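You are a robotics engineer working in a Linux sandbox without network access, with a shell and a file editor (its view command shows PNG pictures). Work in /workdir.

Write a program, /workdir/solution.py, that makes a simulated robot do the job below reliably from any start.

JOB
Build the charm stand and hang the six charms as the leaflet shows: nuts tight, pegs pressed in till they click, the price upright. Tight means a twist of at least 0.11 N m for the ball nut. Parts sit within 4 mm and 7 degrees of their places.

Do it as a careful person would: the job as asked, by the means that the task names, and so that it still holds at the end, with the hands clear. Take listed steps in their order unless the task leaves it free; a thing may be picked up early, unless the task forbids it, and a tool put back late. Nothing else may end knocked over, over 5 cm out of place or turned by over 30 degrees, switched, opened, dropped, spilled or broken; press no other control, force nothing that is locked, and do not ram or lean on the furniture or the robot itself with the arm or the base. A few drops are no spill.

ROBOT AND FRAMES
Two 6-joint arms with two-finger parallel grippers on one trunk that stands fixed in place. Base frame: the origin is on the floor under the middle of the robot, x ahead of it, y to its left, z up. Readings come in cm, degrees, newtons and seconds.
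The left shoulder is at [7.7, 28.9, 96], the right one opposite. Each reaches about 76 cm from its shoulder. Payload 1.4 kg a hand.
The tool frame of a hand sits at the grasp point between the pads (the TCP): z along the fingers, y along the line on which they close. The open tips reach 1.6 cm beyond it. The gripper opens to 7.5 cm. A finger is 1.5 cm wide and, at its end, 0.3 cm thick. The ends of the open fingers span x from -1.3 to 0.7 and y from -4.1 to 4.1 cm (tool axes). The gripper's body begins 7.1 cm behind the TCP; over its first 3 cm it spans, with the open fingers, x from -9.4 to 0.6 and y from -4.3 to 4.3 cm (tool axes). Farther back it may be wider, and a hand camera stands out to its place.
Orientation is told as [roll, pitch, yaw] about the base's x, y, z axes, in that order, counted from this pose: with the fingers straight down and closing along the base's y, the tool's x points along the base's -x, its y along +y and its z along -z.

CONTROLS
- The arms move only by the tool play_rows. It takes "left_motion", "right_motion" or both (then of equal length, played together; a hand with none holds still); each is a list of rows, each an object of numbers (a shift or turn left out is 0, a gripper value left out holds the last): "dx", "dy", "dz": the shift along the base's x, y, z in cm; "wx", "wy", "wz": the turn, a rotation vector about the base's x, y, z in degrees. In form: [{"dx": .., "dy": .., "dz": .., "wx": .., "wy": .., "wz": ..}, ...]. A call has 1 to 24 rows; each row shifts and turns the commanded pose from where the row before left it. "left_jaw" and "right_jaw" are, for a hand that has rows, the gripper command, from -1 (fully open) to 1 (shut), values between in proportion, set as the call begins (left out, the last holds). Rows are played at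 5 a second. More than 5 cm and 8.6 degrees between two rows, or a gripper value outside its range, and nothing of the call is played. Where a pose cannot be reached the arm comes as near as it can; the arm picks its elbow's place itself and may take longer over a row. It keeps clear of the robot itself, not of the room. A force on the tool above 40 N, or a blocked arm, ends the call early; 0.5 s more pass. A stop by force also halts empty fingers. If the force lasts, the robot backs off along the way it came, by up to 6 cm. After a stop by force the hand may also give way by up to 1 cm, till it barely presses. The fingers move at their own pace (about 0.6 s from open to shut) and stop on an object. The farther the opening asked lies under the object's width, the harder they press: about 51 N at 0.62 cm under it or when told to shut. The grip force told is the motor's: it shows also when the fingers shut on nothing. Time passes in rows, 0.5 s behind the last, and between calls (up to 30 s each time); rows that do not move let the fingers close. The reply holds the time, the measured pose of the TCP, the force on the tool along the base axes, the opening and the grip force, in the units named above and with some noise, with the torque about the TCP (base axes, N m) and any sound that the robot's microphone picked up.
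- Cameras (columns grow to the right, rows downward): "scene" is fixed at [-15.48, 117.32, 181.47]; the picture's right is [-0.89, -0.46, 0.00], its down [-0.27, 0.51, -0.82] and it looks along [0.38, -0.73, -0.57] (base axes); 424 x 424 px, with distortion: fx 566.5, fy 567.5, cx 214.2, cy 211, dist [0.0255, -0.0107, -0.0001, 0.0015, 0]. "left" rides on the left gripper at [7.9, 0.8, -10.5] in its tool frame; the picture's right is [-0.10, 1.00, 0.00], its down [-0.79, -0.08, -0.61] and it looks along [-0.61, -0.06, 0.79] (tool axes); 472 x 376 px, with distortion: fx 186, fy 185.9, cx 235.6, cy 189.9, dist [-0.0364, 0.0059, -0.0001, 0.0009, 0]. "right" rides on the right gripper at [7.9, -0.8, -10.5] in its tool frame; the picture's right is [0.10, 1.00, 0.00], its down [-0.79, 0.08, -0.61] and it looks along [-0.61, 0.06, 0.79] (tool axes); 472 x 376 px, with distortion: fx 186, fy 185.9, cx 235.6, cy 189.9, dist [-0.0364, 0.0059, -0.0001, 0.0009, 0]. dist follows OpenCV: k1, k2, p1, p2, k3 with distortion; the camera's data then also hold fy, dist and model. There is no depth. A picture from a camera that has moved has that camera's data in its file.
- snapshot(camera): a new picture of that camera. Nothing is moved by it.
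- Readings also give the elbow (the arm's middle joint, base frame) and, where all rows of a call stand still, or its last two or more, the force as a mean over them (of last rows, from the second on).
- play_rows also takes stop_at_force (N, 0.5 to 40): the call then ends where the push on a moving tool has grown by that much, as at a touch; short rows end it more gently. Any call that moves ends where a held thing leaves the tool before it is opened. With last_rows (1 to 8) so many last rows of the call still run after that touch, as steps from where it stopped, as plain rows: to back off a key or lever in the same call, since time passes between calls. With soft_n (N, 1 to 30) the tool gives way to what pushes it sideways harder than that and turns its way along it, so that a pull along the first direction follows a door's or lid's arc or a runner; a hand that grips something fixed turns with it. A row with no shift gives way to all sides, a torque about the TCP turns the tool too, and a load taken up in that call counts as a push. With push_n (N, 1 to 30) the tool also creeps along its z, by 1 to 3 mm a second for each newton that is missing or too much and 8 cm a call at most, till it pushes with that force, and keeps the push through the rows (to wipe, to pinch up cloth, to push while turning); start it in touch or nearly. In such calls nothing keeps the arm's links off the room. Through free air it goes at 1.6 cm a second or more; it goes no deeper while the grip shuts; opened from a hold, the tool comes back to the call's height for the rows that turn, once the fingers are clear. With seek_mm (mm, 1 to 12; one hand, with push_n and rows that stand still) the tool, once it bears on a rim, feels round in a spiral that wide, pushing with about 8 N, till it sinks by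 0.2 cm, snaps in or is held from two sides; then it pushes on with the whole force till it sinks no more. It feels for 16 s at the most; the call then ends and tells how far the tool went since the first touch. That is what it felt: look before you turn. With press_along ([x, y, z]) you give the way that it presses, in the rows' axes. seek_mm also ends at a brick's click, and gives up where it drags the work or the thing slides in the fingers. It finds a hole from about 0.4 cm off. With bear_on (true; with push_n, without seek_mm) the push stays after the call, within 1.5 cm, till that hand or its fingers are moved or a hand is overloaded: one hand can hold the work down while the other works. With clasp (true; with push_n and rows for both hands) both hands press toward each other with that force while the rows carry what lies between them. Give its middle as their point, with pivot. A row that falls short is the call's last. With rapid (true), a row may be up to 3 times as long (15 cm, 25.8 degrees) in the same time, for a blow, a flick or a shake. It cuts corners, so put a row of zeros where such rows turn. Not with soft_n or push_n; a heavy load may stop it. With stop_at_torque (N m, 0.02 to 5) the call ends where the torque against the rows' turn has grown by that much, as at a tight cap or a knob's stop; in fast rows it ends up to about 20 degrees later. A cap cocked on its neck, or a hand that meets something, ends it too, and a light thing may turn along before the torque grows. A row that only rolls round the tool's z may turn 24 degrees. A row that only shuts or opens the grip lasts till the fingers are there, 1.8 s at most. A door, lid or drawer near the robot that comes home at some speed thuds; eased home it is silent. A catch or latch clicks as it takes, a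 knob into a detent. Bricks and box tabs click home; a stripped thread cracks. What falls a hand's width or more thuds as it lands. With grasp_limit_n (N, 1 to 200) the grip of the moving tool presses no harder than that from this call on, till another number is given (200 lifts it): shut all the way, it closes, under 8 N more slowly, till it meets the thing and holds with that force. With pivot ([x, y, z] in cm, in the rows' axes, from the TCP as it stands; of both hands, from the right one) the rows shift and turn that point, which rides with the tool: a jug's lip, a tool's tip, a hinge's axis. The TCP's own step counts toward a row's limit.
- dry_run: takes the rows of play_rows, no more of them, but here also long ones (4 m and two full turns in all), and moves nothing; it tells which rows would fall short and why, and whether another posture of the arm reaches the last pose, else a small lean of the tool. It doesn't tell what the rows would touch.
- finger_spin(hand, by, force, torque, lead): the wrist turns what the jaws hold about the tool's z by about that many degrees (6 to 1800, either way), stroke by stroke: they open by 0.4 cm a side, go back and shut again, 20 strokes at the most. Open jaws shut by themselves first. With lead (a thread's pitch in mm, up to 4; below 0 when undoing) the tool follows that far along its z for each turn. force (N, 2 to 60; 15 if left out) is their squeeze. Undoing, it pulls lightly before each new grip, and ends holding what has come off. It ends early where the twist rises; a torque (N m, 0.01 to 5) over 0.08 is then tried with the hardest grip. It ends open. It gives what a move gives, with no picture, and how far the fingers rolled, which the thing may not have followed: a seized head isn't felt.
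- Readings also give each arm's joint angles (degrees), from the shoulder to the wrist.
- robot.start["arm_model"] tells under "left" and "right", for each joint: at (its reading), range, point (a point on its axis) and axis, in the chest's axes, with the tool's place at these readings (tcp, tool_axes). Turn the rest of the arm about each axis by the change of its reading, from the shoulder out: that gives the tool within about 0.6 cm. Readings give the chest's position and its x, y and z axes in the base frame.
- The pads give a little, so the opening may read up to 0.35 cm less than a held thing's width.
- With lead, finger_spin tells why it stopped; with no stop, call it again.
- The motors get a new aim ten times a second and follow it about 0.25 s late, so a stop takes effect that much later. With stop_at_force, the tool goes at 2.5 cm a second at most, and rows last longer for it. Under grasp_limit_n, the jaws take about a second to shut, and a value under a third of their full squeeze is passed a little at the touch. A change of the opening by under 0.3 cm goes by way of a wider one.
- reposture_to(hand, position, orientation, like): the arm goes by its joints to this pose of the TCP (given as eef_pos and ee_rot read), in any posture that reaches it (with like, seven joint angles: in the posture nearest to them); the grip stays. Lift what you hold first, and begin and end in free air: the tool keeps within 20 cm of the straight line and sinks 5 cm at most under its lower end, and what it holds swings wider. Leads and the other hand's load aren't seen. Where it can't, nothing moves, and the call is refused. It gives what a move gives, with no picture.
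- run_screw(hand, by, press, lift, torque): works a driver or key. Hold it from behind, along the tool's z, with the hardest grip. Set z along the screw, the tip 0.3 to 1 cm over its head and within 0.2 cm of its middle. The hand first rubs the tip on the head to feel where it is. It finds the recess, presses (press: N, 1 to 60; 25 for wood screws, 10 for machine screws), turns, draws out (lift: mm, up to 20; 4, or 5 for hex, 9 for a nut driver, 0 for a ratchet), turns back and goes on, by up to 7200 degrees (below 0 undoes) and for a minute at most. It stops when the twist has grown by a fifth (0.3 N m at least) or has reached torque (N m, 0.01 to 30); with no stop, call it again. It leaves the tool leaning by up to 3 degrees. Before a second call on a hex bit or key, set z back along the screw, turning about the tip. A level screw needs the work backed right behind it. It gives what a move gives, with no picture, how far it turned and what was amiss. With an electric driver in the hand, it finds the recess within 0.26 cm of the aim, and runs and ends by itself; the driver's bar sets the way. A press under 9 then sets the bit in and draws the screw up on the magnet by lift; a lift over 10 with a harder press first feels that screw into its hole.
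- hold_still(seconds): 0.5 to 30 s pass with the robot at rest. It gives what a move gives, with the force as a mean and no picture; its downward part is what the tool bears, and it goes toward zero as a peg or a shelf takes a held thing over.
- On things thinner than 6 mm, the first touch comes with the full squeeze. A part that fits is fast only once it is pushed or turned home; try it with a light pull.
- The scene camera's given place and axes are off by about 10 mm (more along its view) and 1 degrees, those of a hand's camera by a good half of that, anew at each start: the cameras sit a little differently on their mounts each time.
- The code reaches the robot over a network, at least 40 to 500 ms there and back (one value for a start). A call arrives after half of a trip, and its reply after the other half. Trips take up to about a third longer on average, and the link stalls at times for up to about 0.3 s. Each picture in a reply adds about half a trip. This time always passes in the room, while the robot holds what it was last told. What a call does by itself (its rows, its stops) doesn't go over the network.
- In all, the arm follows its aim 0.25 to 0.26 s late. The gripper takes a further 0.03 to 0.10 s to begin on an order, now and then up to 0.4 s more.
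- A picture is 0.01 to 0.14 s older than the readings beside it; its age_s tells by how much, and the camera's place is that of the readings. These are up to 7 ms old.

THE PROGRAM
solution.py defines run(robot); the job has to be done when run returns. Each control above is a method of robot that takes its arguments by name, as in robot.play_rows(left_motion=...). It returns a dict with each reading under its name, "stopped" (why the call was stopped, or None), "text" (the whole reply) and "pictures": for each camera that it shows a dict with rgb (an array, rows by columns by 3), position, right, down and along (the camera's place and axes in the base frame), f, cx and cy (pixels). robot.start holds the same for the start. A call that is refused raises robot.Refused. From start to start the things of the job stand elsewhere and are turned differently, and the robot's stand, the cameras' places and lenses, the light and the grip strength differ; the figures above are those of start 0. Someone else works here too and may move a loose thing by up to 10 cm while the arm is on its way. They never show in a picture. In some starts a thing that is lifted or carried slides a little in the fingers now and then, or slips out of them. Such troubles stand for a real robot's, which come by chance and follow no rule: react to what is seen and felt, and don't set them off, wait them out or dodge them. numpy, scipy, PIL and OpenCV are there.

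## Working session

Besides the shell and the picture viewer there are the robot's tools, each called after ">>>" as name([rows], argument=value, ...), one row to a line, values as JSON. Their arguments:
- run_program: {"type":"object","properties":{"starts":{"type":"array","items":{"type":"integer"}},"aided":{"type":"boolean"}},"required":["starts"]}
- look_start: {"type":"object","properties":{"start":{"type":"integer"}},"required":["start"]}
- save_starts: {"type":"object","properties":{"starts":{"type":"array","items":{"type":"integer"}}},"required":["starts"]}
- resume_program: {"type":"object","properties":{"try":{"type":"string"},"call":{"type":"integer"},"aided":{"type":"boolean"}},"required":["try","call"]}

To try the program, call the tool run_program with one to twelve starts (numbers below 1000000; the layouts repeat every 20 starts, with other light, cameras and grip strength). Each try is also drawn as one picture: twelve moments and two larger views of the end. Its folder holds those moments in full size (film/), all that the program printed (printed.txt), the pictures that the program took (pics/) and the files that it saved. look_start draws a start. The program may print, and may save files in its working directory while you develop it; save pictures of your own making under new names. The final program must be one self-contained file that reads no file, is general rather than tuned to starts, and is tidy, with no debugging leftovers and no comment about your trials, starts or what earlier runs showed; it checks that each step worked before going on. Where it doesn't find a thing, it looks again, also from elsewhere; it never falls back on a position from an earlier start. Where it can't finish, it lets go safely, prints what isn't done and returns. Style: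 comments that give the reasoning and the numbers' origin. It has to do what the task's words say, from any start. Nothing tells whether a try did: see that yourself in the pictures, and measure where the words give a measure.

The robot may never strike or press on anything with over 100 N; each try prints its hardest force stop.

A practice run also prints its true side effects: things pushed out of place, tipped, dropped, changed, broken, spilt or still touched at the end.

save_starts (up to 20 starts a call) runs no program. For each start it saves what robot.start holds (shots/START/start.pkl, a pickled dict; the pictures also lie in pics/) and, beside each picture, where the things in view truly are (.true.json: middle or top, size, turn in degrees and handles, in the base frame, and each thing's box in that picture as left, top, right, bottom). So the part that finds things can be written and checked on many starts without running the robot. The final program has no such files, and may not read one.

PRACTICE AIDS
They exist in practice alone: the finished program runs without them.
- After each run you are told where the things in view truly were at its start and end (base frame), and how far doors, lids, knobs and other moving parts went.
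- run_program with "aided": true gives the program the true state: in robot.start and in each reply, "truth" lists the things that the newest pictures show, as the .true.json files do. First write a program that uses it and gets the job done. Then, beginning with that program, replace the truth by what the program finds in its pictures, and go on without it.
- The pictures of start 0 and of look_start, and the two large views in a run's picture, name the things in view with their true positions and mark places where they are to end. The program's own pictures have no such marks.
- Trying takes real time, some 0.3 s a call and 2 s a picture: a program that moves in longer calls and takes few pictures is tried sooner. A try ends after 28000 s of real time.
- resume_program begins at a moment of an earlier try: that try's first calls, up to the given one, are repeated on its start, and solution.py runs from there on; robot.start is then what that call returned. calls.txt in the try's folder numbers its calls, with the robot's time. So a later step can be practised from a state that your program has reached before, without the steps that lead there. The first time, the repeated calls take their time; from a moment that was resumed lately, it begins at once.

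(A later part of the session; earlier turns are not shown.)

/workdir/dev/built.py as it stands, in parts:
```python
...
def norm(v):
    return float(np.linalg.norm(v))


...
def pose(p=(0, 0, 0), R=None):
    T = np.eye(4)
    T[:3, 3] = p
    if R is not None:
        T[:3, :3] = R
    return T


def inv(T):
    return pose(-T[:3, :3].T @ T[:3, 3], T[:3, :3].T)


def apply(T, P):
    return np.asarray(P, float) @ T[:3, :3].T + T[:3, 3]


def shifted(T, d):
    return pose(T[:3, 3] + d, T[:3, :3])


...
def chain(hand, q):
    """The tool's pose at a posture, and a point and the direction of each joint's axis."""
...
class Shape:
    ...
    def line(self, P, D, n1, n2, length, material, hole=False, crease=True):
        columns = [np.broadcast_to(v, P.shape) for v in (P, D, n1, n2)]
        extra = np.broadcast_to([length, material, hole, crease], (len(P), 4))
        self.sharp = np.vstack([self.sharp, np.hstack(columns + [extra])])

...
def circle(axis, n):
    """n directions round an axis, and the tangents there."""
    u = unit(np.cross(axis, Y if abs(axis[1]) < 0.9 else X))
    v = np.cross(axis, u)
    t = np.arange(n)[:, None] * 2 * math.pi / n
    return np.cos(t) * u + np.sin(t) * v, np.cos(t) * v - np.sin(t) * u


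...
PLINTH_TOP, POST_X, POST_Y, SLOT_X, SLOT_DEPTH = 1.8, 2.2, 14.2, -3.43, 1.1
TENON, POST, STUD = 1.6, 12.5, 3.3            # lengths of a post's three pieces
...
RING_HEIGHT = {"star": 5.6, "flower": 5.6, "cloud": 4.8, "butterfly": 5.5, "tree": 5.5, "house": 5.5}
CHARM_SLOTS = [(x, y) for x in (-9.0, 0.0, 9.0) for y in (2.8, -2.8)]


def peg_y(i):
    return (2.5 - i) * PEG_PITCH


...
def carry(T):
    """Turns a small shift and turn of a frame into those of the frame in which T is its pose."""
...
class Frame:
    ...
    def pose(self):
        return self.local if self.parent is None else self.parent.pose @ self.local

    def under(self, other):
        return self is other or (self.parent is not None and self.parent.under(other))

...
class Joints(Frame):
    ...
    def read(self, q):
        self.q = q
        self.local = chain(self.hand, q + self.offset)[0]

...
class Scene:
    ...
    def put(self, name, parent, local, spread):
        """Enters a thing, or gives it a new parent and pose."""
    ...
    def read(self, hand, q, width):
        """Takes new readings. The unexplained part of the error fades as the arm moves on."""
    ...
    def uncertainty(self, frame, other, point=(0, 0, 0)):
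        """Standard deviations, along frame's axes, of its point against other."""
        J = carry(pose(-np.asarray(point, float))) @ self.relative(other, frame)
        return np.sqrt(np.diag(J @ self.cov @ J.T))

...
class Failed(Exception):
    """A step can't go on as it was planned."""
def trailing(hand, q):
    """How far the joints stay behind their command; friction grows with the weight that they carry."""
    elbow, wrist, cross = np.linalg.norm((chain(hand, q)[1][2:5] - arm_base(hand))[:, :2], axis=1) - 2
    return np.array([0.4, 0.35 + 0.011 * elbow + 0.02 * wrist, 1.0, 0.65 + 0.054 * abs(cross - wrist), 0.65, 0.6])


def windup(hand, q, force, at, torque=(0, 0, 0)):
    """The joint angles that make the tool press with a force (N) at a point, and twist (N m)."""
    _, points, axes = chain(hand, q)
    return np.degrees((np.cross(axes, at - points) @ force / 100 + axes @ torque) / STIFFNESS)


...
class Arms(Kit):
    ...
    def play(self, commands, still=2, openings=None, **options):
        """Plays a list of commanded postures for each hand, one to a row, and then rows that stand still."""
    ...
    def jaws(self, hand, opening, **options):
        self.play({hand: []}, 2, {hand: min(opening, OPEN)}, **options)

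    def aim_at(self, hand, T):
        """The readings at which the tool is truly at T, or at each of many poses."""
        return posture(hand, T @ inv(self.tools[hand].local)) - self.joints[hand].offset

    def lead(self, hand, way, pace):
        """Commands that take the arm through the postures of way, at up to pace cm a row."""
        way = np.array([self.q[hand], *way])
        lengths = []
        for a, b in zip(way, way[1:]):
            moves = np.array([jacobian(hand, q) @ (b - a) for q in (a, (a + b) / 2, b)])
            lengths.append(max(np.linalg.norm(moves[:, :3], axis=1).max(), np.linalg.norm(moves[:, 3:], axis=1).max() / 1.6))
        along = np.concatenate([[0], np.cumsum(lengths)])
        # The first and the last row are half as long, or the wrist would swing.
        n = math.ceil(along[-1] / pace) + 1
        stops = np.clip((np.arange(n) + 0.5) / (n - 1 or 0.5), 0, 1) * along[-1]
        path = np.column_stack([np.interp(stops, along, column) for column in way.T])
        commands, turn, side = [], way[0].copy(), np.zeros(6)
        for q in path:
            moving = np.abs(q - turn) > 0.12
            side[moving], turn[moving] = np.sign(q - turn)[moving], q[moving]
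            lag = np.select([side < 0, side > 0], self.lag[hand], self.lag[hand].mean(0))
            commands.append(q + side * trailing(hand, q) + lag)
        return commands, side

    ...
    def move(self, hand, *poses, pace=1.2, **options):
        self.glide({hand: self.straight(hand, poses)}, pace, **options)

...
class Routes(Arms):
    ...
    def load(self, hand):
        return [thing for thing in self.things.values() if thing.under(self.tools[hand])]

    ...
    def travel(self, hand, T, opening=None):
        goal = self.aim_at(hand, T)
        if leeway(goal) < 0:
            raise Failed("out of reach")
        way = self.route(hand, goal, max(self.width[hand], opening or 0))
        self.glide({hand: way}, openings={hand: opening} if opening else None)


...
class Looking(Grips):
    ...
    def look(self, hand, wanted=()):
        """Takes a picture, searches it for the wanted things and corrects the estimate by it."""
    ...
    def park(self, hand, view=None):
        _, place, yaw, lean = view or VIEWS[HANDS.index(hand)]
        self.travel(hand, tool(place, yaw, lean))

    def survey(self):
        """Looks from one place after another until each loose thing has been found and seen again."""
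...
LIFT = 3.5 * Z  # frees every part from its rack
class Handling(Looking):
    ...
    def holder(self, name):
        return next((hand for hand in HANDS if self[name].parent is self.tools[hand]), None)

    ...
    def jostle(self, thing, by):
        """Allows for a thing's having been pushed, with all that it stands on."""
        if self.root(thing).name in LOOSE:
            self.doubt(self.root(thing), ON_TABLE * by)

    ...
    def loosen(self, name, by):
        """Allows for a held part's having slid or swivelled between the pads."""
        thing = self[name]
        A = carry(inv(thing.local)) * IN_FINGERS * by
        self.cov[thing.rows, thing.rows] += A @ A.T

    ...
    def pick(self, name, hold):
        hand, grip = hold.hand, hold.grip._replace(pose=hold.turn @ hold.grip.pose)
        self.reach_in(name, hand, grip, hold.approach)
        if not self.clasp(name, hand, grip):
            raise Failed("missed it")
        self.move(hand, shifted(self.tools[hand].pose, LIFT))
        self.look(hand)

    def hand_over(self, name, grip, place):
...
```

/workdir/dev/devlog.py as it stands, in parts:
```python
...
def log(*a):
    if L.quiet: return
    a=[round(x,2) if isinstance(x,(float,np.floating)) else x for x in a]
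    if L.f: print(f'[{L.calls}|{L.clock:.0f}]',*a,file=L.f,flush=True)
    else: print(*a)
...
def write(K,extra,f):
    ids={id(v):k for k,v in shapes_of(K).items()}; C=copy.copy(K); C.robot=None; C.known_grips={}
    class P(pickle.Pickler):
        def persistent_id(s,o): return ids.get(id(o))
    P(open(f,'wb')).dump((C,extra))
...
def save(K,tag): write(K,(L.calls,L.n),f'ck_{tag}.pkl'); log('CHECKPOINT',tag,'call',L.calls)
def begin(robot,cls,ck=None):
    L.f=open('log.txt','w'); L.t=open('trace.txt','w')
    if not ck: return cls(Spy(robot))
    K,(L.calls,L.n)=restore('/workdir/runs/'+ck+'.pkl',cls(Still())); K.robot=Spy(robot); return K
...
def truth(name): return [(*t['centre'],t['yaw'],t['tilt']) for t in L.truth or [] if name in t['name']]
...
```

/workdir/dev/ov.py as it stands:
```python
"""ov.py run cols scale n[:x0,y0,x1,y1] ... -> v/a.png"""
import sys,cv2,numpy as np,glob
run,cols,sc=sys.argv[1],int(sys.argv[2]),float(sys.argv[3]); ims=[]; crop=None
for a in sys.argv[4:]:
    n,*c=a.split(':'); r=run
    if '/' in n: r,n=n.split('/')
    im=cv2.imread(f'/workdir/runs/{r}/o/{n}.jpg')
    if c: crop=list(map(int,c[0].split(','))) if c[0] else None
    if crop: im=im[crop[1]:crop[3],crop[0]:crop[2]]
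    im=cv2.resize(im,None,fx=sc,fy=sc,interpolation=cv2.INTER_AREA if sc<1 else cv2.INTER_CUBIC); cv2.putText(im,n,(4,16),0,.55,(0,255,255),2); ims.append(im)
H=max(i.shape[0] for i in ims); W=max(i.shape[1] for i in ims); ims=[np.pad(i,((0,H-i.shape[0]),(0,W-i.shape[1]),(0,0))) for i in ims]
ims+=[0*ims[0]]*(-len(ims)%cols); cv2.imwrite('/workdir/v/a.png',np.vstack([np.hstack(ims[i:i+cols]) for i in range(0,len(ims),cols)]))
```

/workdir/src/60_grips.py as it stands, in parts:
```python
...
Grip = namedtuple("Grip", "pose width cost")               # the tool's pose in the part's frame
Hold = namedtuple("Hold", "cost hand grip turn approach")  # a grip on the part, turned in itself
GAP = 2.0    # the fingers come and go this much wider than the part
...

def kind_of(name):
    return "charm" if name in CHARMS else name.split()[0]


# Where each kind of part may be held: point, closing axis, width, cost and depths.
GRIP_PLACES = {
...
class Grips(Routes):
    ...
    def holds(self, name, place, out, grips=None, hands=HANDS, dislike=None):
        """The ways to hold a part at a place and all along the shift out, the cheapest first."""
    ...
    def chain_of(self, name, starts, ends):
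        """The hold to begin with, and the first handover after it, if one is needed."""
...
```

```bash
cd /workdir
python3 - <<'E'
s=open('/workdir/src/50_arms.py').read()
s=s.replace('''    def lead(self, hand, way, pace):
        """Commands that take the arm through the postures of way, at up to pace cm a row."""''','''    def bearing(self, hand, q):
        """The windup that carries the hand's load."""
        total = np.zeros(6)
        for thing in self.things.values():
            if thing.under(self.tools[hand]):
                middle = apply(chain(hand, q)[0] @ inv(self.tools[hand].pose) @ thing.pose, thing.shape.solids[0][1])
                total += windup(hand, q, WEIGHT.get(kind_of(thing.name), 0) * Z, middle)
        return total

    def lead(self, hand, way, pace):
        """Commands that take the arm through the postures of way, at up to pace cm a row."""''')
s=s.replace("commands.append(q + side * trailing(hand, q) + lag)","commands.append(q + side * trailing(hand, q) + lag + self.bearing(hand, q))")
s=s.replace('''    def aim_at(self''','''    def ease(self, *hands):
        """Takes the windup out of the joints, so that nothing jumps when the fingers let go."""
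        self.play({hand: [self.q[hand] + self.lag[hand].mean(0)] for hand in hands}, 0)

    def push(self, forces, rows=4, still=2):
        """Presses with each hand's (force, point), from where the arms stand."""
        commands = {}
        for hand, (force, at) in forces.items():
            q = self.q[hand]
            extra = windup(hand, q + self.joints[hand].offset, force, at)
            extra += np.clip(extra, -1, 1) * trailing(hand, q) + self.lag[hand].mean(0)
            commands[hand] = [self.command[hand] + (q + extra - self.command[hand]) * (i + 1) / rows for i in range(rows)]
        self.play(commands, still)

    def aim_at(self''')
open('/workdir/src/50_arms.py','w').write(s)
s=open('/workdir/src/60_grips.py').read()
a=s.index('def kind_of'); b=s.index('# Where each kind')
k=s[a:b]; s=s[:a]+s[b:]
open('/workdir/src/60_grips.py','w').write(s)
s=open('/workdir/src/30_parts.py').read()
s=s.replace("def peg_y(i):",'''WEIGHT = {"post": 0.45, "rail": 0.9, "header": 0.35, "price": 0.1}  # newtons, from the arm's sag


'''+k+"def peg_y(i):").replace("for y in (2.8, -2.8)]\n\n\nWEIGHT","for y in (2.8, -2.8)]\nWEIGHT")
open('/workdir/src/30_parts.py','w').write(s)
E
cat > src/75_fitting.py <<'E'
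# ---------------------------------------------------------------- putting parts in

# Where a part goes: on which thing, its pose there, the way out, its leading point and how deep that goes in.
Seat = namedtuple("Seat", "base local out tip depth")


class Fitting(Handling):
    """Brings a part to its seat and feels it in."""

    def goal(self, seat):
        return self[seat.base].pose @ seat.local

    def outward(self, seat):
        return self[seat.base].pose[:3, :3] @ seat.out

    def offset(self, name, seat):
        """How far the part's leading point is from its place: along the way out, and across it."""
        off = apply(self[name].pose, seat.tip) - apply(self.goal(seat), seat.tip)
        along = off @ self.outward(seat)
        return along, off - along * self.outward(seat)

    def tool_for(self, name, seat, height, aside=0):
        return shifted(self.goal(seat), height * self.outward(seat) + aside) @ inv(self[name].local)

    def fetch(self, name, seat, lift=0.0):
        """Gets the part into a hand that can fit it, and returns that hold."""
        goal, out = shifted(self.goal(seat), lift * self.outward(seat)), (seat.depth + 1.5 - lift) * self.outward(seat)
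        ends = self.holds(name, goal, out)
        for _ in range(4):
            hand = self.holder(name)
            if hand:
                grip = Grip(inv(self[name].local), self.width[hand], 0)
                fitting = self.holds(name, goal, out, [grip], [hand])
                if fitting:
                    self.relabel(name, inv(fitting[0].turn))
                    return fitting[0]
                starts = [Hold(0, hand, grip, np.eye(4), None)]
            else:
                starts = self.holds(name, self[name].pose, LIFT)
            start, taken, place = self.chain_of(name, starts, ends)
            log("PLAN", name, start.hand, start.grip.pose[:3, 3], start.grip.pose[:3, 2], taken and taken.pose[:3, 3])  #D
            if not hand:
                self.pick(name, start)
            else:
                self.hand_over(name, taken, place)
        raise Failed("no grip for its place")

    def relabel(self, name, turn):
        """Counts a symmetric part as turned in itself."""
        thing, A = self[name], carry(inv(turn))
        thing.local = thing.local @ turn
        self.cov[thing.rows] = A @ self.cov[thing.rows]
        self.cov[:, thing.rows] = self.cov[:, thing.rows] @ A.T

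    def hover(self, name, seat, height, aside=0, within=0.15):
        """Holds the part before its seat, and looks and corrects until it is in line."""
        hand = self.holder(name)
        for _ in range(4):
            self.move(hand, self.tool_for(name, seat, height, aside))
            self.look(hand)
            along, across = self.offset(name, seat)
            log("  hover", along - seat.depth, across, self.uncertainty(self[name], self[seat.base], seat.tip), truth(name.split()[0])[:2])  #D
            if norm(across - aside) < within and along > seat.depth + 0.1:
                return

    def enter(self, name, seat, inside):
        """Pecks at the opening, a little elsewhere each time, until the part goes in that far."""
        hand, out = self.holder(name), self.outward(seat)
        self.travel(hand, self.tool_for(name, seat, seat.depth + 2.0))
        self.look(hand)
        for attempt in range(14):
            aside = 0.14 * math.sqrt(attempt) * circle(out, 13)[0][attempt * 5 % 13]
            self.hover(name, seat, seat.depth + 0.5, aside, 0.15 if attempt == 0 else 0.4)
            self.move(hand, self.tool_for(name, seat, seat.depth - inside - 0.3, aside), pace=0.5, free=False)
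            self.jostle(self[seat.base], 0.1)
            self.loosen(name, 0.3)
            self.look(hand)
            along, across = self.offset(name, seat)
            log("PECK", attempt, aside, "in", seat.depth - along, across, truth(name.split()[0])[:2])  #D
            if along < seat.depth - 0.55 * inside and norm(across) < 0.6:
                return
        raise Failed("it doesn't go in")

    def press_home(self, name, seat, force):
        hand = self.holder(name)
        self.move(hand, self.tool_for(name, seat, 0, self.offset(name, seat)[1]), pace=0.5, free=False)
        self.push({hand: (-force * self.outward(seat), apply(self[name].pose, seat.tip))})
        log("  pressed", *self.offset(name, seat), truth(name.split()[0])[:2])  #D
        self.ease(hand)

    def let_go(self, name, seat, hold):
        hand = hold.hand
        self.jaws(hand, self.width[hand] + GAP)
        self.jostle(self[seat.base], 0.15)
        self.put(name, self[seat.base], seat.local, [0.05, 0.05, 0.1, 0.7, 0.7, 0.7])
        self.move(hand, shifted(self.tools[hand].pose, hold.approach))
        self.look(hand)
E
cat > solution.py <<'E'
import sys; sys.path.insert(0,'/workdir/dev')
from built import *
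@guarded
def run(robot):
    K=begin(robot,Fitting); K.survey(); save(K,'survey')
    for n,s in(('post 0',1),('post 1',-1)):
        seat=Seat('plinth',pose([POST_X,s*POST_Y,1.8]),Z,-TENON*Z,TENON)
        hold=K.fetch(n,seat); K.enter(n,seat,1.0); K.press_home(n,seat,4); K.let_go(n,seat,hold); log(truth('post'),truth('plinth')); K.park(hold.hand); save(K,n[-1])
    n='rail'; seat=Seat('plinth',pose([POST_X,0,14.3]),Z,0*Z,STUD)
    hold=K.fetch(n,seat); save(K,'rail'); K.enter(n,seat,1.2); K.press_home(n,seat,4); K.let_go(n,seat,hold); log(truth('post'),truth('rail')); K.park(hold.hand); save(K,'frame')
E
python3 dev/build.py
```

```text
(no output)
```

>>> run_program(starts=[14,0,2], aided=true)

```text
start 14: the program ran to its end; ended at 33 s after 19 calls; force stops 0; side effects: none; picture: runs/013_start14/film.png
truly, at the start (base frame, cm): stand plinth middle [55.5, -4.7, 74.9], turned -89.0 degrees; stand post middle [55.6, 26.2, 83.5], turned -91.0 degrees; stand post middle [55.4, 19.2, 83.5], turned -91.0 degrees; peg rail middle [31.1, -0.7, 75.2], turned -94.0 degrees; star charm middle [47.6, -38.8, 77.8], turned -84.0 degrees; flower charm middle [38.1, -34.1, 77.9], turned -84.0 degrees; cloud charm middle [56.6, -37.9, 77.5], turned -84.0 degrees; butterfly charm middle [47.1, -33.2, 77.8], turned -84.0 degrees; tree charm middle [38.7, -39.7, 77.8], turned -84.0 degrees; house charm middle [56.0, -32.4, 77.8], turned -84.0 degrees; header sign middle [47.0, 22.9, 77.9], turned -91.0 degrees; price board middle [39.0, 23.0, 77.7], turned -91.0 degrees; ball nut middle [66.6, 21.8, 75.2], turned 55.0 degrees; ball nut middle [29.5, 24.9, 75.2], turned 180.0 degrees; charm peg middle [38.4, -1.9, 75.8], turned -73.0 degrees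; charm peg middle [39.5, -5.8, 75.8], turned -73.0 degrees
truly, at the end (base frame, cm): stand plinth middle [55.5, -4.7, 74.9], turned -89.0 degrees; stand post middle [55.6, 26.2, 83.5], turned -91.0 degrees; stand post middle [55.4, 19.2, 83.5], turned -91.0 degrees; peg rail middle [31.1, -0.7, 75.2], turned -94.0 degrees; star charm middle [47.6, -38.8, 77.8], turned -84.0 degrees; flower charm middle [38.1, -34.1, 77.9], turned -84.0 degrees; cloud charm middle [56.6, -37.9, 77.5], turned -84.0 degrees; butterfly charm middle [47.1, -33.2, 77.8], turned -84.0 degrees; tree charm middle [38.7, -39.7, 77.8], turned -84.0 degrees; house charm middle [56.0, -32.4, 77.8], turned -84.0 degrees; header sign middle [47.0, 22.9, 77.9], turned -91.0 degrees; price board middle [39.0, 23.0, 77.7], turned -91.0 degrees; ball nut middle [66.6, 21.8, 75.2], turned 55.0 degrees; ball nut middle [29.5, 24.9, 75.2], turned 180.0 degrees; charm peg middle [38.4, -1.9, 75.8], turned -73.0 degrees; charm peg middle [39.5, -5.8, 75.8], turned -73.0 degrees

start 0: the program ran to its end; ended at 358 s after 275 calls; force stops 0; side effects: cs rail is still touched; picture: runs/013_start0/film.png
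truly, at the start (base frame, cm): stand plinth middle [65.1, -6.6, 74.9], turned -89.0 degrees; stand post middle [66.0, 23.4, 83.5], turned -89.0 degrees; stand post middle [66.1, 16.4, 83.5], turned -89.0 degrees; peg rail middle [41.6, 6.8, 75.2], turned -91.0 degrees; star charm middle [58.1, -34.5, 77.8], turned -95.0 degrees; flower charm middle [49.7, -28.1, 77.9], turned -95.0 degrees; cloud charm middle [67.1, -35.3, 77.5], turned -95.0 degrees; butterfly charm middle [58.6, -29.0, 77.8], turned -95.0 degrees; tree charm middle [49.2, -33.7, 77.8], turned -95.0 degrees; house charm middle [67.6, -29.8, 77.8], turned -95.0 degrees; header sign middle [57.6, 19.7, 77.9], turned -89.0 degrees; price board middle [49.6, 19.5, 77.7], turned -89.0 degrees; ball nut middle [39.8, 27.7, 75.2], turned 30.0 degrees; ball nut middle [54.6, 29.6, 75.2], turned 90.0 degrees; charm peg middle [49.6, 3.5, 75.8], turned -97.0 degrees; charm peg middle [49.1, -0.5, 75.8], turned -97.0 degrees
truly, at the end (base frame, cm): stand plinth middle [65.2, -6.6, 74.9], turned -89.0 degrees; stand post middle [67.3, 7.6, 82.9], turned -89.0 degrees; stand post middle [67.4, -20.7, 82.9], turned 91.0 degrees; peg rail middle [67.6, -5.8, 92.8], turned -90.0 degrees; cloud charm middle [67.1, -35.3, 77.5], turned -95.0 degrees; tree charm middle [49.2, -33.7, 77.8], turned -95.0 degrees; house charm middle [67.6, -29.8, 77.8], turned -95.0 degrees; header sign middle [57.5, 19.7, 77.9], turned -89.0 degrees; price board middle [49.5, 19.6, 77.7], turned -89.0 degrees; ball nut middle [39.8, 27.7, 75.2], turned 30.0 degrees; ball nut middle [54.6, 29.6, 75.2], turned 90.0 degrees; charm peg middle [49.6, 3.5, 75.8], turned -97.0 degrees; charm peg middle [49.1, -0.5, 75.8], turned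 -97.0 degrees; charm peg middle [48.6, -4.7, 75.8], turned -97.0 degrees; charm peg middle [48.0, -8.8, 75.8], turned -98.0 degrees; leaflet middle [83.9, -1.9, 87.3], turned -89.0 degrees

start 2: the program ran to its end; ended at 212 s after 136 calls; force stops 0; side effects: none; picture: runs/013_start2/film.png
truly, at the start (base frame, cm): stand plinth middle [59.2, -4.7, 74.9], turned -90.0 degrees; stand post middle [66.0, 27.4, 83.5], turned -90.0 degrees; stand post middle [66.0, 20.4, 83.5], turned -90.0 degrees; peg rail middle [37.0, -8.1, 75.2], turned -89.0 degrees; star charm middle [56.8, -34.4, 77.8], turned -90.0 degrees; flower charm middle [47.8, -28.8, 77.9], turned -90.0 degrees; cloud charm middle [65.8, -34.4, 77.5], turned -90.0 degrees; butterfly charm middle [56.8, -28.8, 77.8], turned -90.0 degrees; tree charm middle [47.8, -34.4, 77.8], turned -90.0 degrees; house charm middle [65.8, -28.8, 77.8], turned -90.0 degrees; header sign middle [57.5, 24.0, 77.9], turned -90.0 degrees; price board middle [49.5, 24.0, 77.7], turned -90.0 degrees; ball nut middle [39.2, 21.5, 75.2], turned -31.0 degrees; ball nut middle [39.4, 12.0, 75.2], turned -87.0 degrees; charm peg middle [48.5, 6.8, 75.8], turned -92.0 degrees; charm peg middle [48.3, 2.7, 75.8], turned -92.0 degrees
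truly, at the end (base frame, cm): stand plinth middle [59.6, -4.7, 74.9], turned -89.0 degrees; stand post middle [61.6, 9.5, 82.9], turned -89.0 degrees; stand post middle [62.0, -18.9, 82.9], turned 91.0 degrees; peg rail middle [61.9, -4.7, 89.5], turned -89.0 degrees; star charm middle [56.8, -34.4, 77.8], turned -90.0 degrees; flower charm middle [47.8, -28.8, 77.9], turned -90.0 degrees; cloud charm middle [65.8, -34.4, 77.5], turned -90.0 degrees; butterfly charm middle [56.8, -28.8, 77.8], turned -90.0 degrees; tree charm middle [47.8, -34.4, 77.8], turned -90.0 degrees; house charm middle [65.8, -28.8, 77.8], turned -90.0 degrees; header sign middle [57.4, 24.0, 77.9], turned -90.0 degrees; price board middle [49.4, 24.0, 77.7], turned -90.0 degrees; ball nut middle [39.2, 21.5, 75.2], turned -31.0 degrees; ball nut middle [39.4, 12.0, 75.2], turned -87.0 degrees; charm peg middle [48.5, 6.8, 75.8], turned -92.0 degrees; charm peg middle [48.3, 2.7, 75.8], turned -92.0 degrees
```

```bash
cd /workdir; tail -5 runs/013_start14/log.txt | cut -c1-200; grep -v "search\|LOOK" runs/013_start2/log.txt | cut -c1-200; grep -v "search\|LOOK" runs/013_start0/log.txt | grep -A22 "CHECKPOINT rail" | cut -c1-170
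```

```text
    ~~~~~~~~~^^^^^^^^^^^^^^^^^^^^^^^^^^^^^^^^^^^^^^^^^^^^^^^^^^^^^^^^^^^^^^^^^^^^^^^^^^^^^
  File "/workdir/dev/built.py", line 1093, in play
    raise Failed(reply["stopped"])
built.Failed: stopped in row 16 (right hand): the arm was blocked (hand on something outside); the commanded pose is now the measured one

[7|13]    surprise charm rack 7.16 11.63 4.91
[7|13]    surprise plinth 22.53 26.62 3.89
[9|15] survey 3 {'plinth': 4, 'kit rack': 3, 'peg rack': 4, 'rail': 4, 'charm rack': 4, 'nut 0': 3, 'nut 1': 3}
[9|15] CHECKPOINT survey call 9
[9|15] PLAN post 0 left [-0.17  0.    7.2 ] [ 0.87  0.   -0.5 ] None
[14|24]   at grip [ 0.01  0.07 -0.  ] [-0.11  0.09 -0.04]
[15|26]   clasp post 0 left 1.7 of 1.8
[19|31]    surprise plinth 18.66 23.7 7.47
[21|33]    surprise plinth 21.52 26.34 2.73
[21|33]   hover 0.27 [-0.07 -0.09  0.  ] [0.1  0.02 0.04 0.13 0.71 0.49] [(61.4, 9.4, 84.7, -90.0, 1), (66.0, 20.5, 83.5, -90.0, 0)]
[23|35] PECK 0 [-0.  0.  0.] in -0.17 [ 0.92 -0.5   0.  ] [(62.0, 9.1, 84.5, -90.0, 3), (66.0, 20.5, 83.5, -90.0, 0)]
[25|37]    surprise plinth 9.1 25.12 6.19
[25|37]   hover 0.19 [ 0.25 -0.26  0.  ] [0.1  0.02 0.03 0.13 0.69 0.5 ] [(61.6, 9.3, 84.5, -90.0, 2), (66.0, 20.5, 83.5, -90.0, 0)]
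[27|39]    surprise plinth 13.96 23.6 6.07
[27|39] PECK 1 [ 0.1  -0.09  0.  ] in -0.15 [ 1.08 -0.41  0.  ] [(62.1, 9.2, 84.5, -90.0, 3), (66.0, 20.5, 83.5, -90.0, 0)]
[29|41]    surprise kit rack 14.75 20.93 7.09
[29|41]    surprise plinth 13.9 23.99 5.47
[29|41]   hover 0.03 [-0.14  0.02  0.  ] [0.12 0.02 0.03 0.13 0.84 0.52] [(61.2, 9.5, 84.4, -90.0, 1), (66.0, 20.5, 83.5, -90.0, 0)]
[31|43]   hover 0.14 [-0.07  0.12  0.  ] [0.1  0.02 0.03 0.12 0.72 0.5 ] [(61.3, 9.6, 84.5, -90.0, 1), (66.0, 20.5, 83.5, -90.0, 0)]
[33|45]    surprise plinth 8.31 22.23 7.38
[33|45] PECK 2 [-0.02  0.2   0.  ] in -0.12 [ 0.93 -0.12  0.  ] [(61.9, 9.5, 84.5, -90.0, 3), (66.0, 20.5, 83.5, -90.0, 0)]
[35|47]    surprise kit rack 3.79 18.73 8.87
[35|47]    surprise plinth 2.19 23.38 7.01
[35|47]   hover 0.18 [-0.44 -0.04  0.  ] [0.12 0.02 0.04 0.12 0.83 0.53] [(61.3, 9.5, 84.4, -90.0, 1), (66.0, 20.5, 83.5, -90.0, 0)]
[37|50]    surprise kit rack 16.65 21.2 3.6
[37|50]    surprise plinth 18.9 24.34 10.29
[37|50] PECK 3 [-0.14 -0.2   0.  ] in 1.51 [ 0.06 -0.02  0.  ] [(61.5, 9.4, 82.9, -90.0, 0), (66.0, 20.5, 83.5, -90.0, 0)]
[39|53]   pressed -0.09 [-0.03 -0.02  0.  ] [(61.5, 9.4, 82.9, -90.0, 0), (66.0, 20.5, 83.5, -90.0, 0)]
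[43|57] [(61.5, 9.4, 82.9, -90.0, 0), (66.0, 20.5, 83.5, -90.0, 0)] [(59.3, -4.7, 74.9, -90.0, 0)]
[44|62] CHECKPOINT 0 call 44
[44|62] PLAN post 1 left [-0.79  0.   11.85] [ 0.98  0.   -0.17] [ 0.75 -0.    5.78]
[49|72]   at grip [ 0.1  -0.03 -0.02] [-0.16  0.15  0.11]
[50|74]   clasp post 1 left 1.7 of 1.8
[52|75] PLAN post 1 left [-0.81 -0.   11.52] [ 0.99  0.   -0.16] [ 0.75 -0.    5.78]
[59|93]    surprise post 1 21.2 27.29 13.28
[60|96]   at grip [0.04 0.06 0.16] [-0.04  0.14  0.43]
[61|97]   clasp post 1 right 1.8 of 1.8
[71|117]   hover 0.38 [-0.21 -0.16  0.  ] [0.11 0.02 0.03 0.16 0.83 0.4 ] [(61.5, 9.4, 82.9, -90.0, 0), (61.0, -19.1, 84.9, 89.0, 1)]
[73|119]   hover 0.36 [-0.1  -0.11  0.  ] [0.1  0.02 0.03 0.15 0.77 0.38] [(61.5, 9.4, 82.9, -90.0, 0), (61.0, -19.1, 84.8, 89.0, 1)]
[75|121]    surprise plinth 9.61 13.82 3.17
[75|121] PECK 0 [-0.  0.  0.] in -0.04 [0.28 0.06 0.  ] [(61.5, 9.5, 82.9, -89.0, 0), (61.7, -18.9, 84.5, 89.0, 4)]
[77|123]    surprise plinth 11.6 17.2 5.48
[77|123]   hover -0.03 [0.12 0.04 0.  ] [0.13 0.02 0.03 0.16 0.81 0.44] [(61.5, 9.5, 82.9, -89.0, 0), (61.8, -18.9, 84.4, 91.0, 2)]
[79|125]   hover 0.07 [ 0.   -0.02  0.  ] [0.11 0.02 0.03 0.15 0.78 0.4 ] [(61.5, 9.5, 82.9, -89.0, 0), (61.7, -18.9, 84.5, 91.0, 2)]
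[81|126]   hover 0.09 [-0.03 -0.02  0.  ] [0.1  0.02 0.02 0.14 0.75 0.38] [(61.5, 9.5, 82.9, -89.0, 0), (61.7, -18.9, 84.5, 91.0, 2)]
[83|128]   hover 0.08 [-0.02 -0.04  0.  ] [0.1  0.02 0.02 0.14 0.73 0.37] [(61.5, 9.5, 82.9, -89.0, 0), (61.7, -18.9, 84.5, 91.0, 1)]
[85|130] PECK 1 [ 0.1  -0.09  0.  ] in 1.24 [ 0.12 -0.04  0.  ] [(61.5, 9.5, 82.9, -89.0, 0), (61.8, -18.9, 83.2, 91.0, 2)]
[87|134]   pressed -0.07 [-0.22  0.18  0.  ] [(61.6, 9.5, 82.9, -89.0, 0), (61.7, -18.9, 82.9, 91.0, 2)]
[91|138] [(61.6, 9.5, 82.9, -89.0, 0), (62.0, -18.9, 82.9, 91.0, 0)] [(59.6, -4.7, 74.9, -89.0, 0)]
[92|143] CHECKPOINT 1 call 92
[92|143] PLAN rail right [0.   3.42 2.2 ] [ 0. -0. -1.] [0.06 0.34 1.2 ]
[96|150]    surprise peg rack 15.6 19.93 4.91
[97|152]   at grip [-0.07  0.15  0.06] [-0.06  0.07 -0.17]
[98|154]   clasp rail right 1.75 of 1.8
[100|156] PLAN rail right [-0.01  3.41  2.  ] [ 0.    0.02 -1.  ] [0.06 0.34 1.2 ]
[107|171]   at grip [-0.02 -0.11 -0.07] [ 0.25 -0.01 -0.04]
[108|172]   clasp rail left 2.35 of 2.4
[112|179] CHECKPOINT rail call 112
[116|184]    surprise plinth 22.48 29.23 2.67
[116|184]   hover 0.48 [0.16 0.24 0.  ] [0.05 0.05 0.03 0.11 0.43 0.23] [(62.0, -4.6, 93.0, -89.0, 90)]
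[118|186]   hover 0.49 [0.11 0.14 0.  ] [0.04 0.04 0.03 0.1  0.43 0.22] [(62.0, -4.7, 93.0, -89.0, 90)]
[120|188]   hover 0.48 [0.1  0.14 0.  ] [0.04 0.04 0.03 0.09 0.43 0.22] [(62.0, -4.7, 93.0, -89.0, 90)]
[122|190]   hover 0.49 [0.11 0.14 0.  ] [0.04 0.04 0.03 0.09 0.43 0.21] [(61.9, -4.7, 93.0, -89.0, 90)]
[124|192] PECK 0 [-0.  0.  0.] in -0.29 [0.33 0.01 0.  ] [(62.0, -4.8, 92.9, -89.0, 92)]
[126|194]   hover 0.24 [0.09 0.18 0.  ] [0.04 0.05 0.03 0.1  0.45 0.22] [(61.9, -4.7, 92.7, -89.0, 90)]
[128|196] PECK 1 [ 0.1  -0.09  0.  ] in 1.54 [0.23 0.11 0.  ] [(62.0, -4.7, 91.0, -89.0, 90)]
[130|200]   pressed -0.09 [0.22 0.04 0.  ] [(61.9, -4.7, 89.5, -89.0, 90)]
[134|205] [(61.6, 9.5, 82.9, -89.0, 0), (62.0, -18.9, 82.9, 91.0, 0)] [(61.9, -4.7, 89.5, -89.0, 90)]
[136|212] CHECKPOINT frame call 136
[203|277] CHECKPOINT rail call 203
[207|284]    surprise plinth 15.14 26.17 6.64
[207|284]   hover 0.56 [ 0.13 -0.32  0.  ] [0.07 0.06 0.04 0.2  0.43 0.65] [(68.0, -6.7, 93.1, -91.0, 90)]
[209|286]    surprise plinth 17.95 27.14 3.99
[209|286]   hover 0.72 [-0.21 -0.29  0.  ] [0.07 0.07 0.04 0.2  0.44 0.61] [(67.8, -6.4, 93.0, -90.0, 90)]
[211|287]    surprise plinth 19.65 24.68 11.47
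[211|287]   hover 0.54 [0.41 0.25 0.  ] [0.08 0.09 0.06 0.2  0.44 0.57] [(68.3, -6.1, 93.0, -90.0, 90)]
[213|289]    surprise plinth 20.23 26.38 9.64
[213|289]   hover 0.57 [-0.04 -0.3   0.  ] [0.07 0.07 0.04 0.2  0.44 0.55] [(68.0, -6.3, 92.8, -90.0, 90)]
[215|292]    surprise plinth 19.39 25.77 6.32
[215|292] PECK 0 [-0.  0.  0.] in -0.31 [0.49 0.25 0.  ] [(68.3, -6.1, 92.8, -90.0, 91)]
[217|294]    surprise plinth 15.98 24.87 14.54
[217|294]   hover 0.59 [-0.08 -0.38  0.  ] [0.07 0.07 0.04 0.21 0.46 0.6 ] [(67.9, -6.3, 92.8, -90.0, 90)]
[219|296]    surprise plinth 22.09 26.23 5.52
[219|296] PECK 1 [ 0.1  -0.09  0.  ] in -0.43 [0.55 0.23 0.  ] [(68.4, -6.0, 92.8, -90.0, 92)]
[221|298]    surprise plinth 20.49 25.84 3.81
[221|298]   hover 0.65 [ 0.03 -0.12  0.  ] [0.07 0.07 0.04 0.21 0.48 0.61] [(68.1, -6.1, 92.8, -90.0, 90)]
[223|301] PECK 2 [-0.02  0.2   0.  ] in -0.44 [0.58 0.35 0.  ] [(68.5, -5.8, 92.8, -90.0, 91)]
[225|303]    surprise plinth 20.46 24.68 4.56
[225|303]   hover 0.58 [-0.11 -0.14  0.  ] [0.07 0.07 0.04 0.2  0.5  0.61] [(67.8, -6.2, 92.8, -90.0, 90)]
[227|305]    surprise plinth 20.26 26.27 15.58
[227|305] PECK 3 [-0.14 -0.2   0.  ] in -0.34 [0.36 0.28 0.  ] [(68.1, -6.0, 92.8, -90.0, 91)]
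[229|307]    surprise plinth 19.83 27.69 4.3
```

```bash
cd /workdir && ls -la . src dev && wc -l src/*.py && ls runs | tail -20
```

```text
.:
total 44
drwxr-xr-x  9 agent agent 4096 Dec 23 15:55 .
drwxr-xr-x 22 root  root  4096 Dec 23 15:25 ..
drwxr-xr-x  3 agent agent 4096 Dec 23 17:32 dev
drwxr-xr-x  2 agent agent 4096 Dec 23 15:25 pics
drwxr-xr-x 33 agent agent 4096 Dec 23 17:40 runs
drwxr-xr-x 22 agent agent 4096 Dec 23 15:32 shots
-rw-r--r--  1 agent agent  678 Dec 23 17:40 solution.py
drwxr-xr-x  2 agent agent 4096 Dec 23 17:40 src
drwxr-xr-x  3 agent agent 4096 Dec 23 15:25 start0
drwxr-xr-x  2 agent agent 4096 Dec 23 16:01 v

dev:
total 469616
drwxr-xr-x 3 agent agent      4096 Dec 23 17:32 .
drwxr-xr-x 9 agent agent      4096 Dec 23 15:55 ..
drwxr-xr-x 2 agent agent      4096 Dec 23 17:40 __pycache__
-rw-r--r-- 1 agent agent      1760 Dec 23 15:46 arm0.py
-rw-r--r-- 1 agent agent       328 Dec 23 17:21 build.py
-rw-r--r-- 1 agent agent     84053 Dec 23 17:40 built.py
-rw-r--r-- 1 agent agent 480715929 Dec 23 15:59 bundle.pkl
-rw-r--r-- 1 agent agent      3953 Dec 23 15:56 bundle.py
-rw-r--r-- 1 agent agent      4027 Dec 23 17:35 devlog.py
-rw-r--r-- 1 agent agent      1153 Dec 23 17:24 fake.py
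-rw-r--r-- 1 agent agent      1197 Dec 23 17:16 fr.py
-rw-r--r-- 1 agent agent      3028 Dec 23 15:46 geo.py
-rw-r--r-- 1 agent agent       794 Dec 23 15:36 k0.py
-rw-r--r-- 1 agent agent      7092 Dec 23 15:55 meas.py
-rw-r--r-- 1 agent agent       793 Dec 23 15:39 mont.py
-rw-r--r-- 1 agent agent      2059 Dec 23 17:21 off.py
-rw-r--r-- 1 agent agent       851 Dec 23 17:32 ov.py
-rw-r--r-- 1 agent agent      1483 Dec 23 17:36 t1.py
-rw-r--r-- 1 agent agent      1882 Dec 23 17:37 t2.py
-rw-r--r-- 1 agent agent       954 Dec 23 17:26 t3.py

src:
total 112
drwxr-xr-x 2 agent agent  4096 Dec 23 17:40 .
drwxr-xr-x 9 agent agent  4096 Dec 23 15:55 ..
-rw-r--r-- 1 agent agent  5465 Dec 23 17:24 10_geometry.py
-rw-r--r-- 1 agent agent  7246 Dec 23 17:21 20_shapes.py
-rw-r--r-- 1 agent agent  7780 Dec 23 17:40 30_parts.py
-rw-r--r-- 1 agent agent 24140 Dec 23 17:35 40_vision.py
-rw-r--r-- 1 agent agent  4247 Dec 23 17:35 45_finding.py
-rw-r--r-- 1 agent agent  8875 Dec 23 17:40 50_arms.py
-rw-r--r-- 1 agent agent  6262 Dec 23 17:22 55_routes.py
-rw-r--r-- 1 agent agent  8620 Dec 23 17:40 60_grips.py
-rw-r--r-- 1 agent agent  3190 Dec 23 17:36 65_looking.py
-rw-r--r-- 1 agent agent  3429 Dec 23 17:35 70_handling.py
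-rw-r--r-- 1 agent agent  4766 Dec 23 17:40 75_fitting.py
  158 src/10_geometry.py
  142 src/20_shapes.py
  140 src/30_parts.py
  478 src/40_vision.py
   81 src/45_finding.py
  176 src/50_arms.py
  127 src/55_routes.py
  149 src/60_grips.py
   63 src/65_looking.py
   79 src/70_handling.py
   97 src/75_fitting.py
 1690 total
008_start11
008_start12
008_start15
008_start2
008_start4
008_start5
008_start9
009_start0
009_start14
010_start14
010_start7
011_start0
011_start15
011_start3
012_start0
012_start14
012_start7
013_start0
013_start14
013_start2
```

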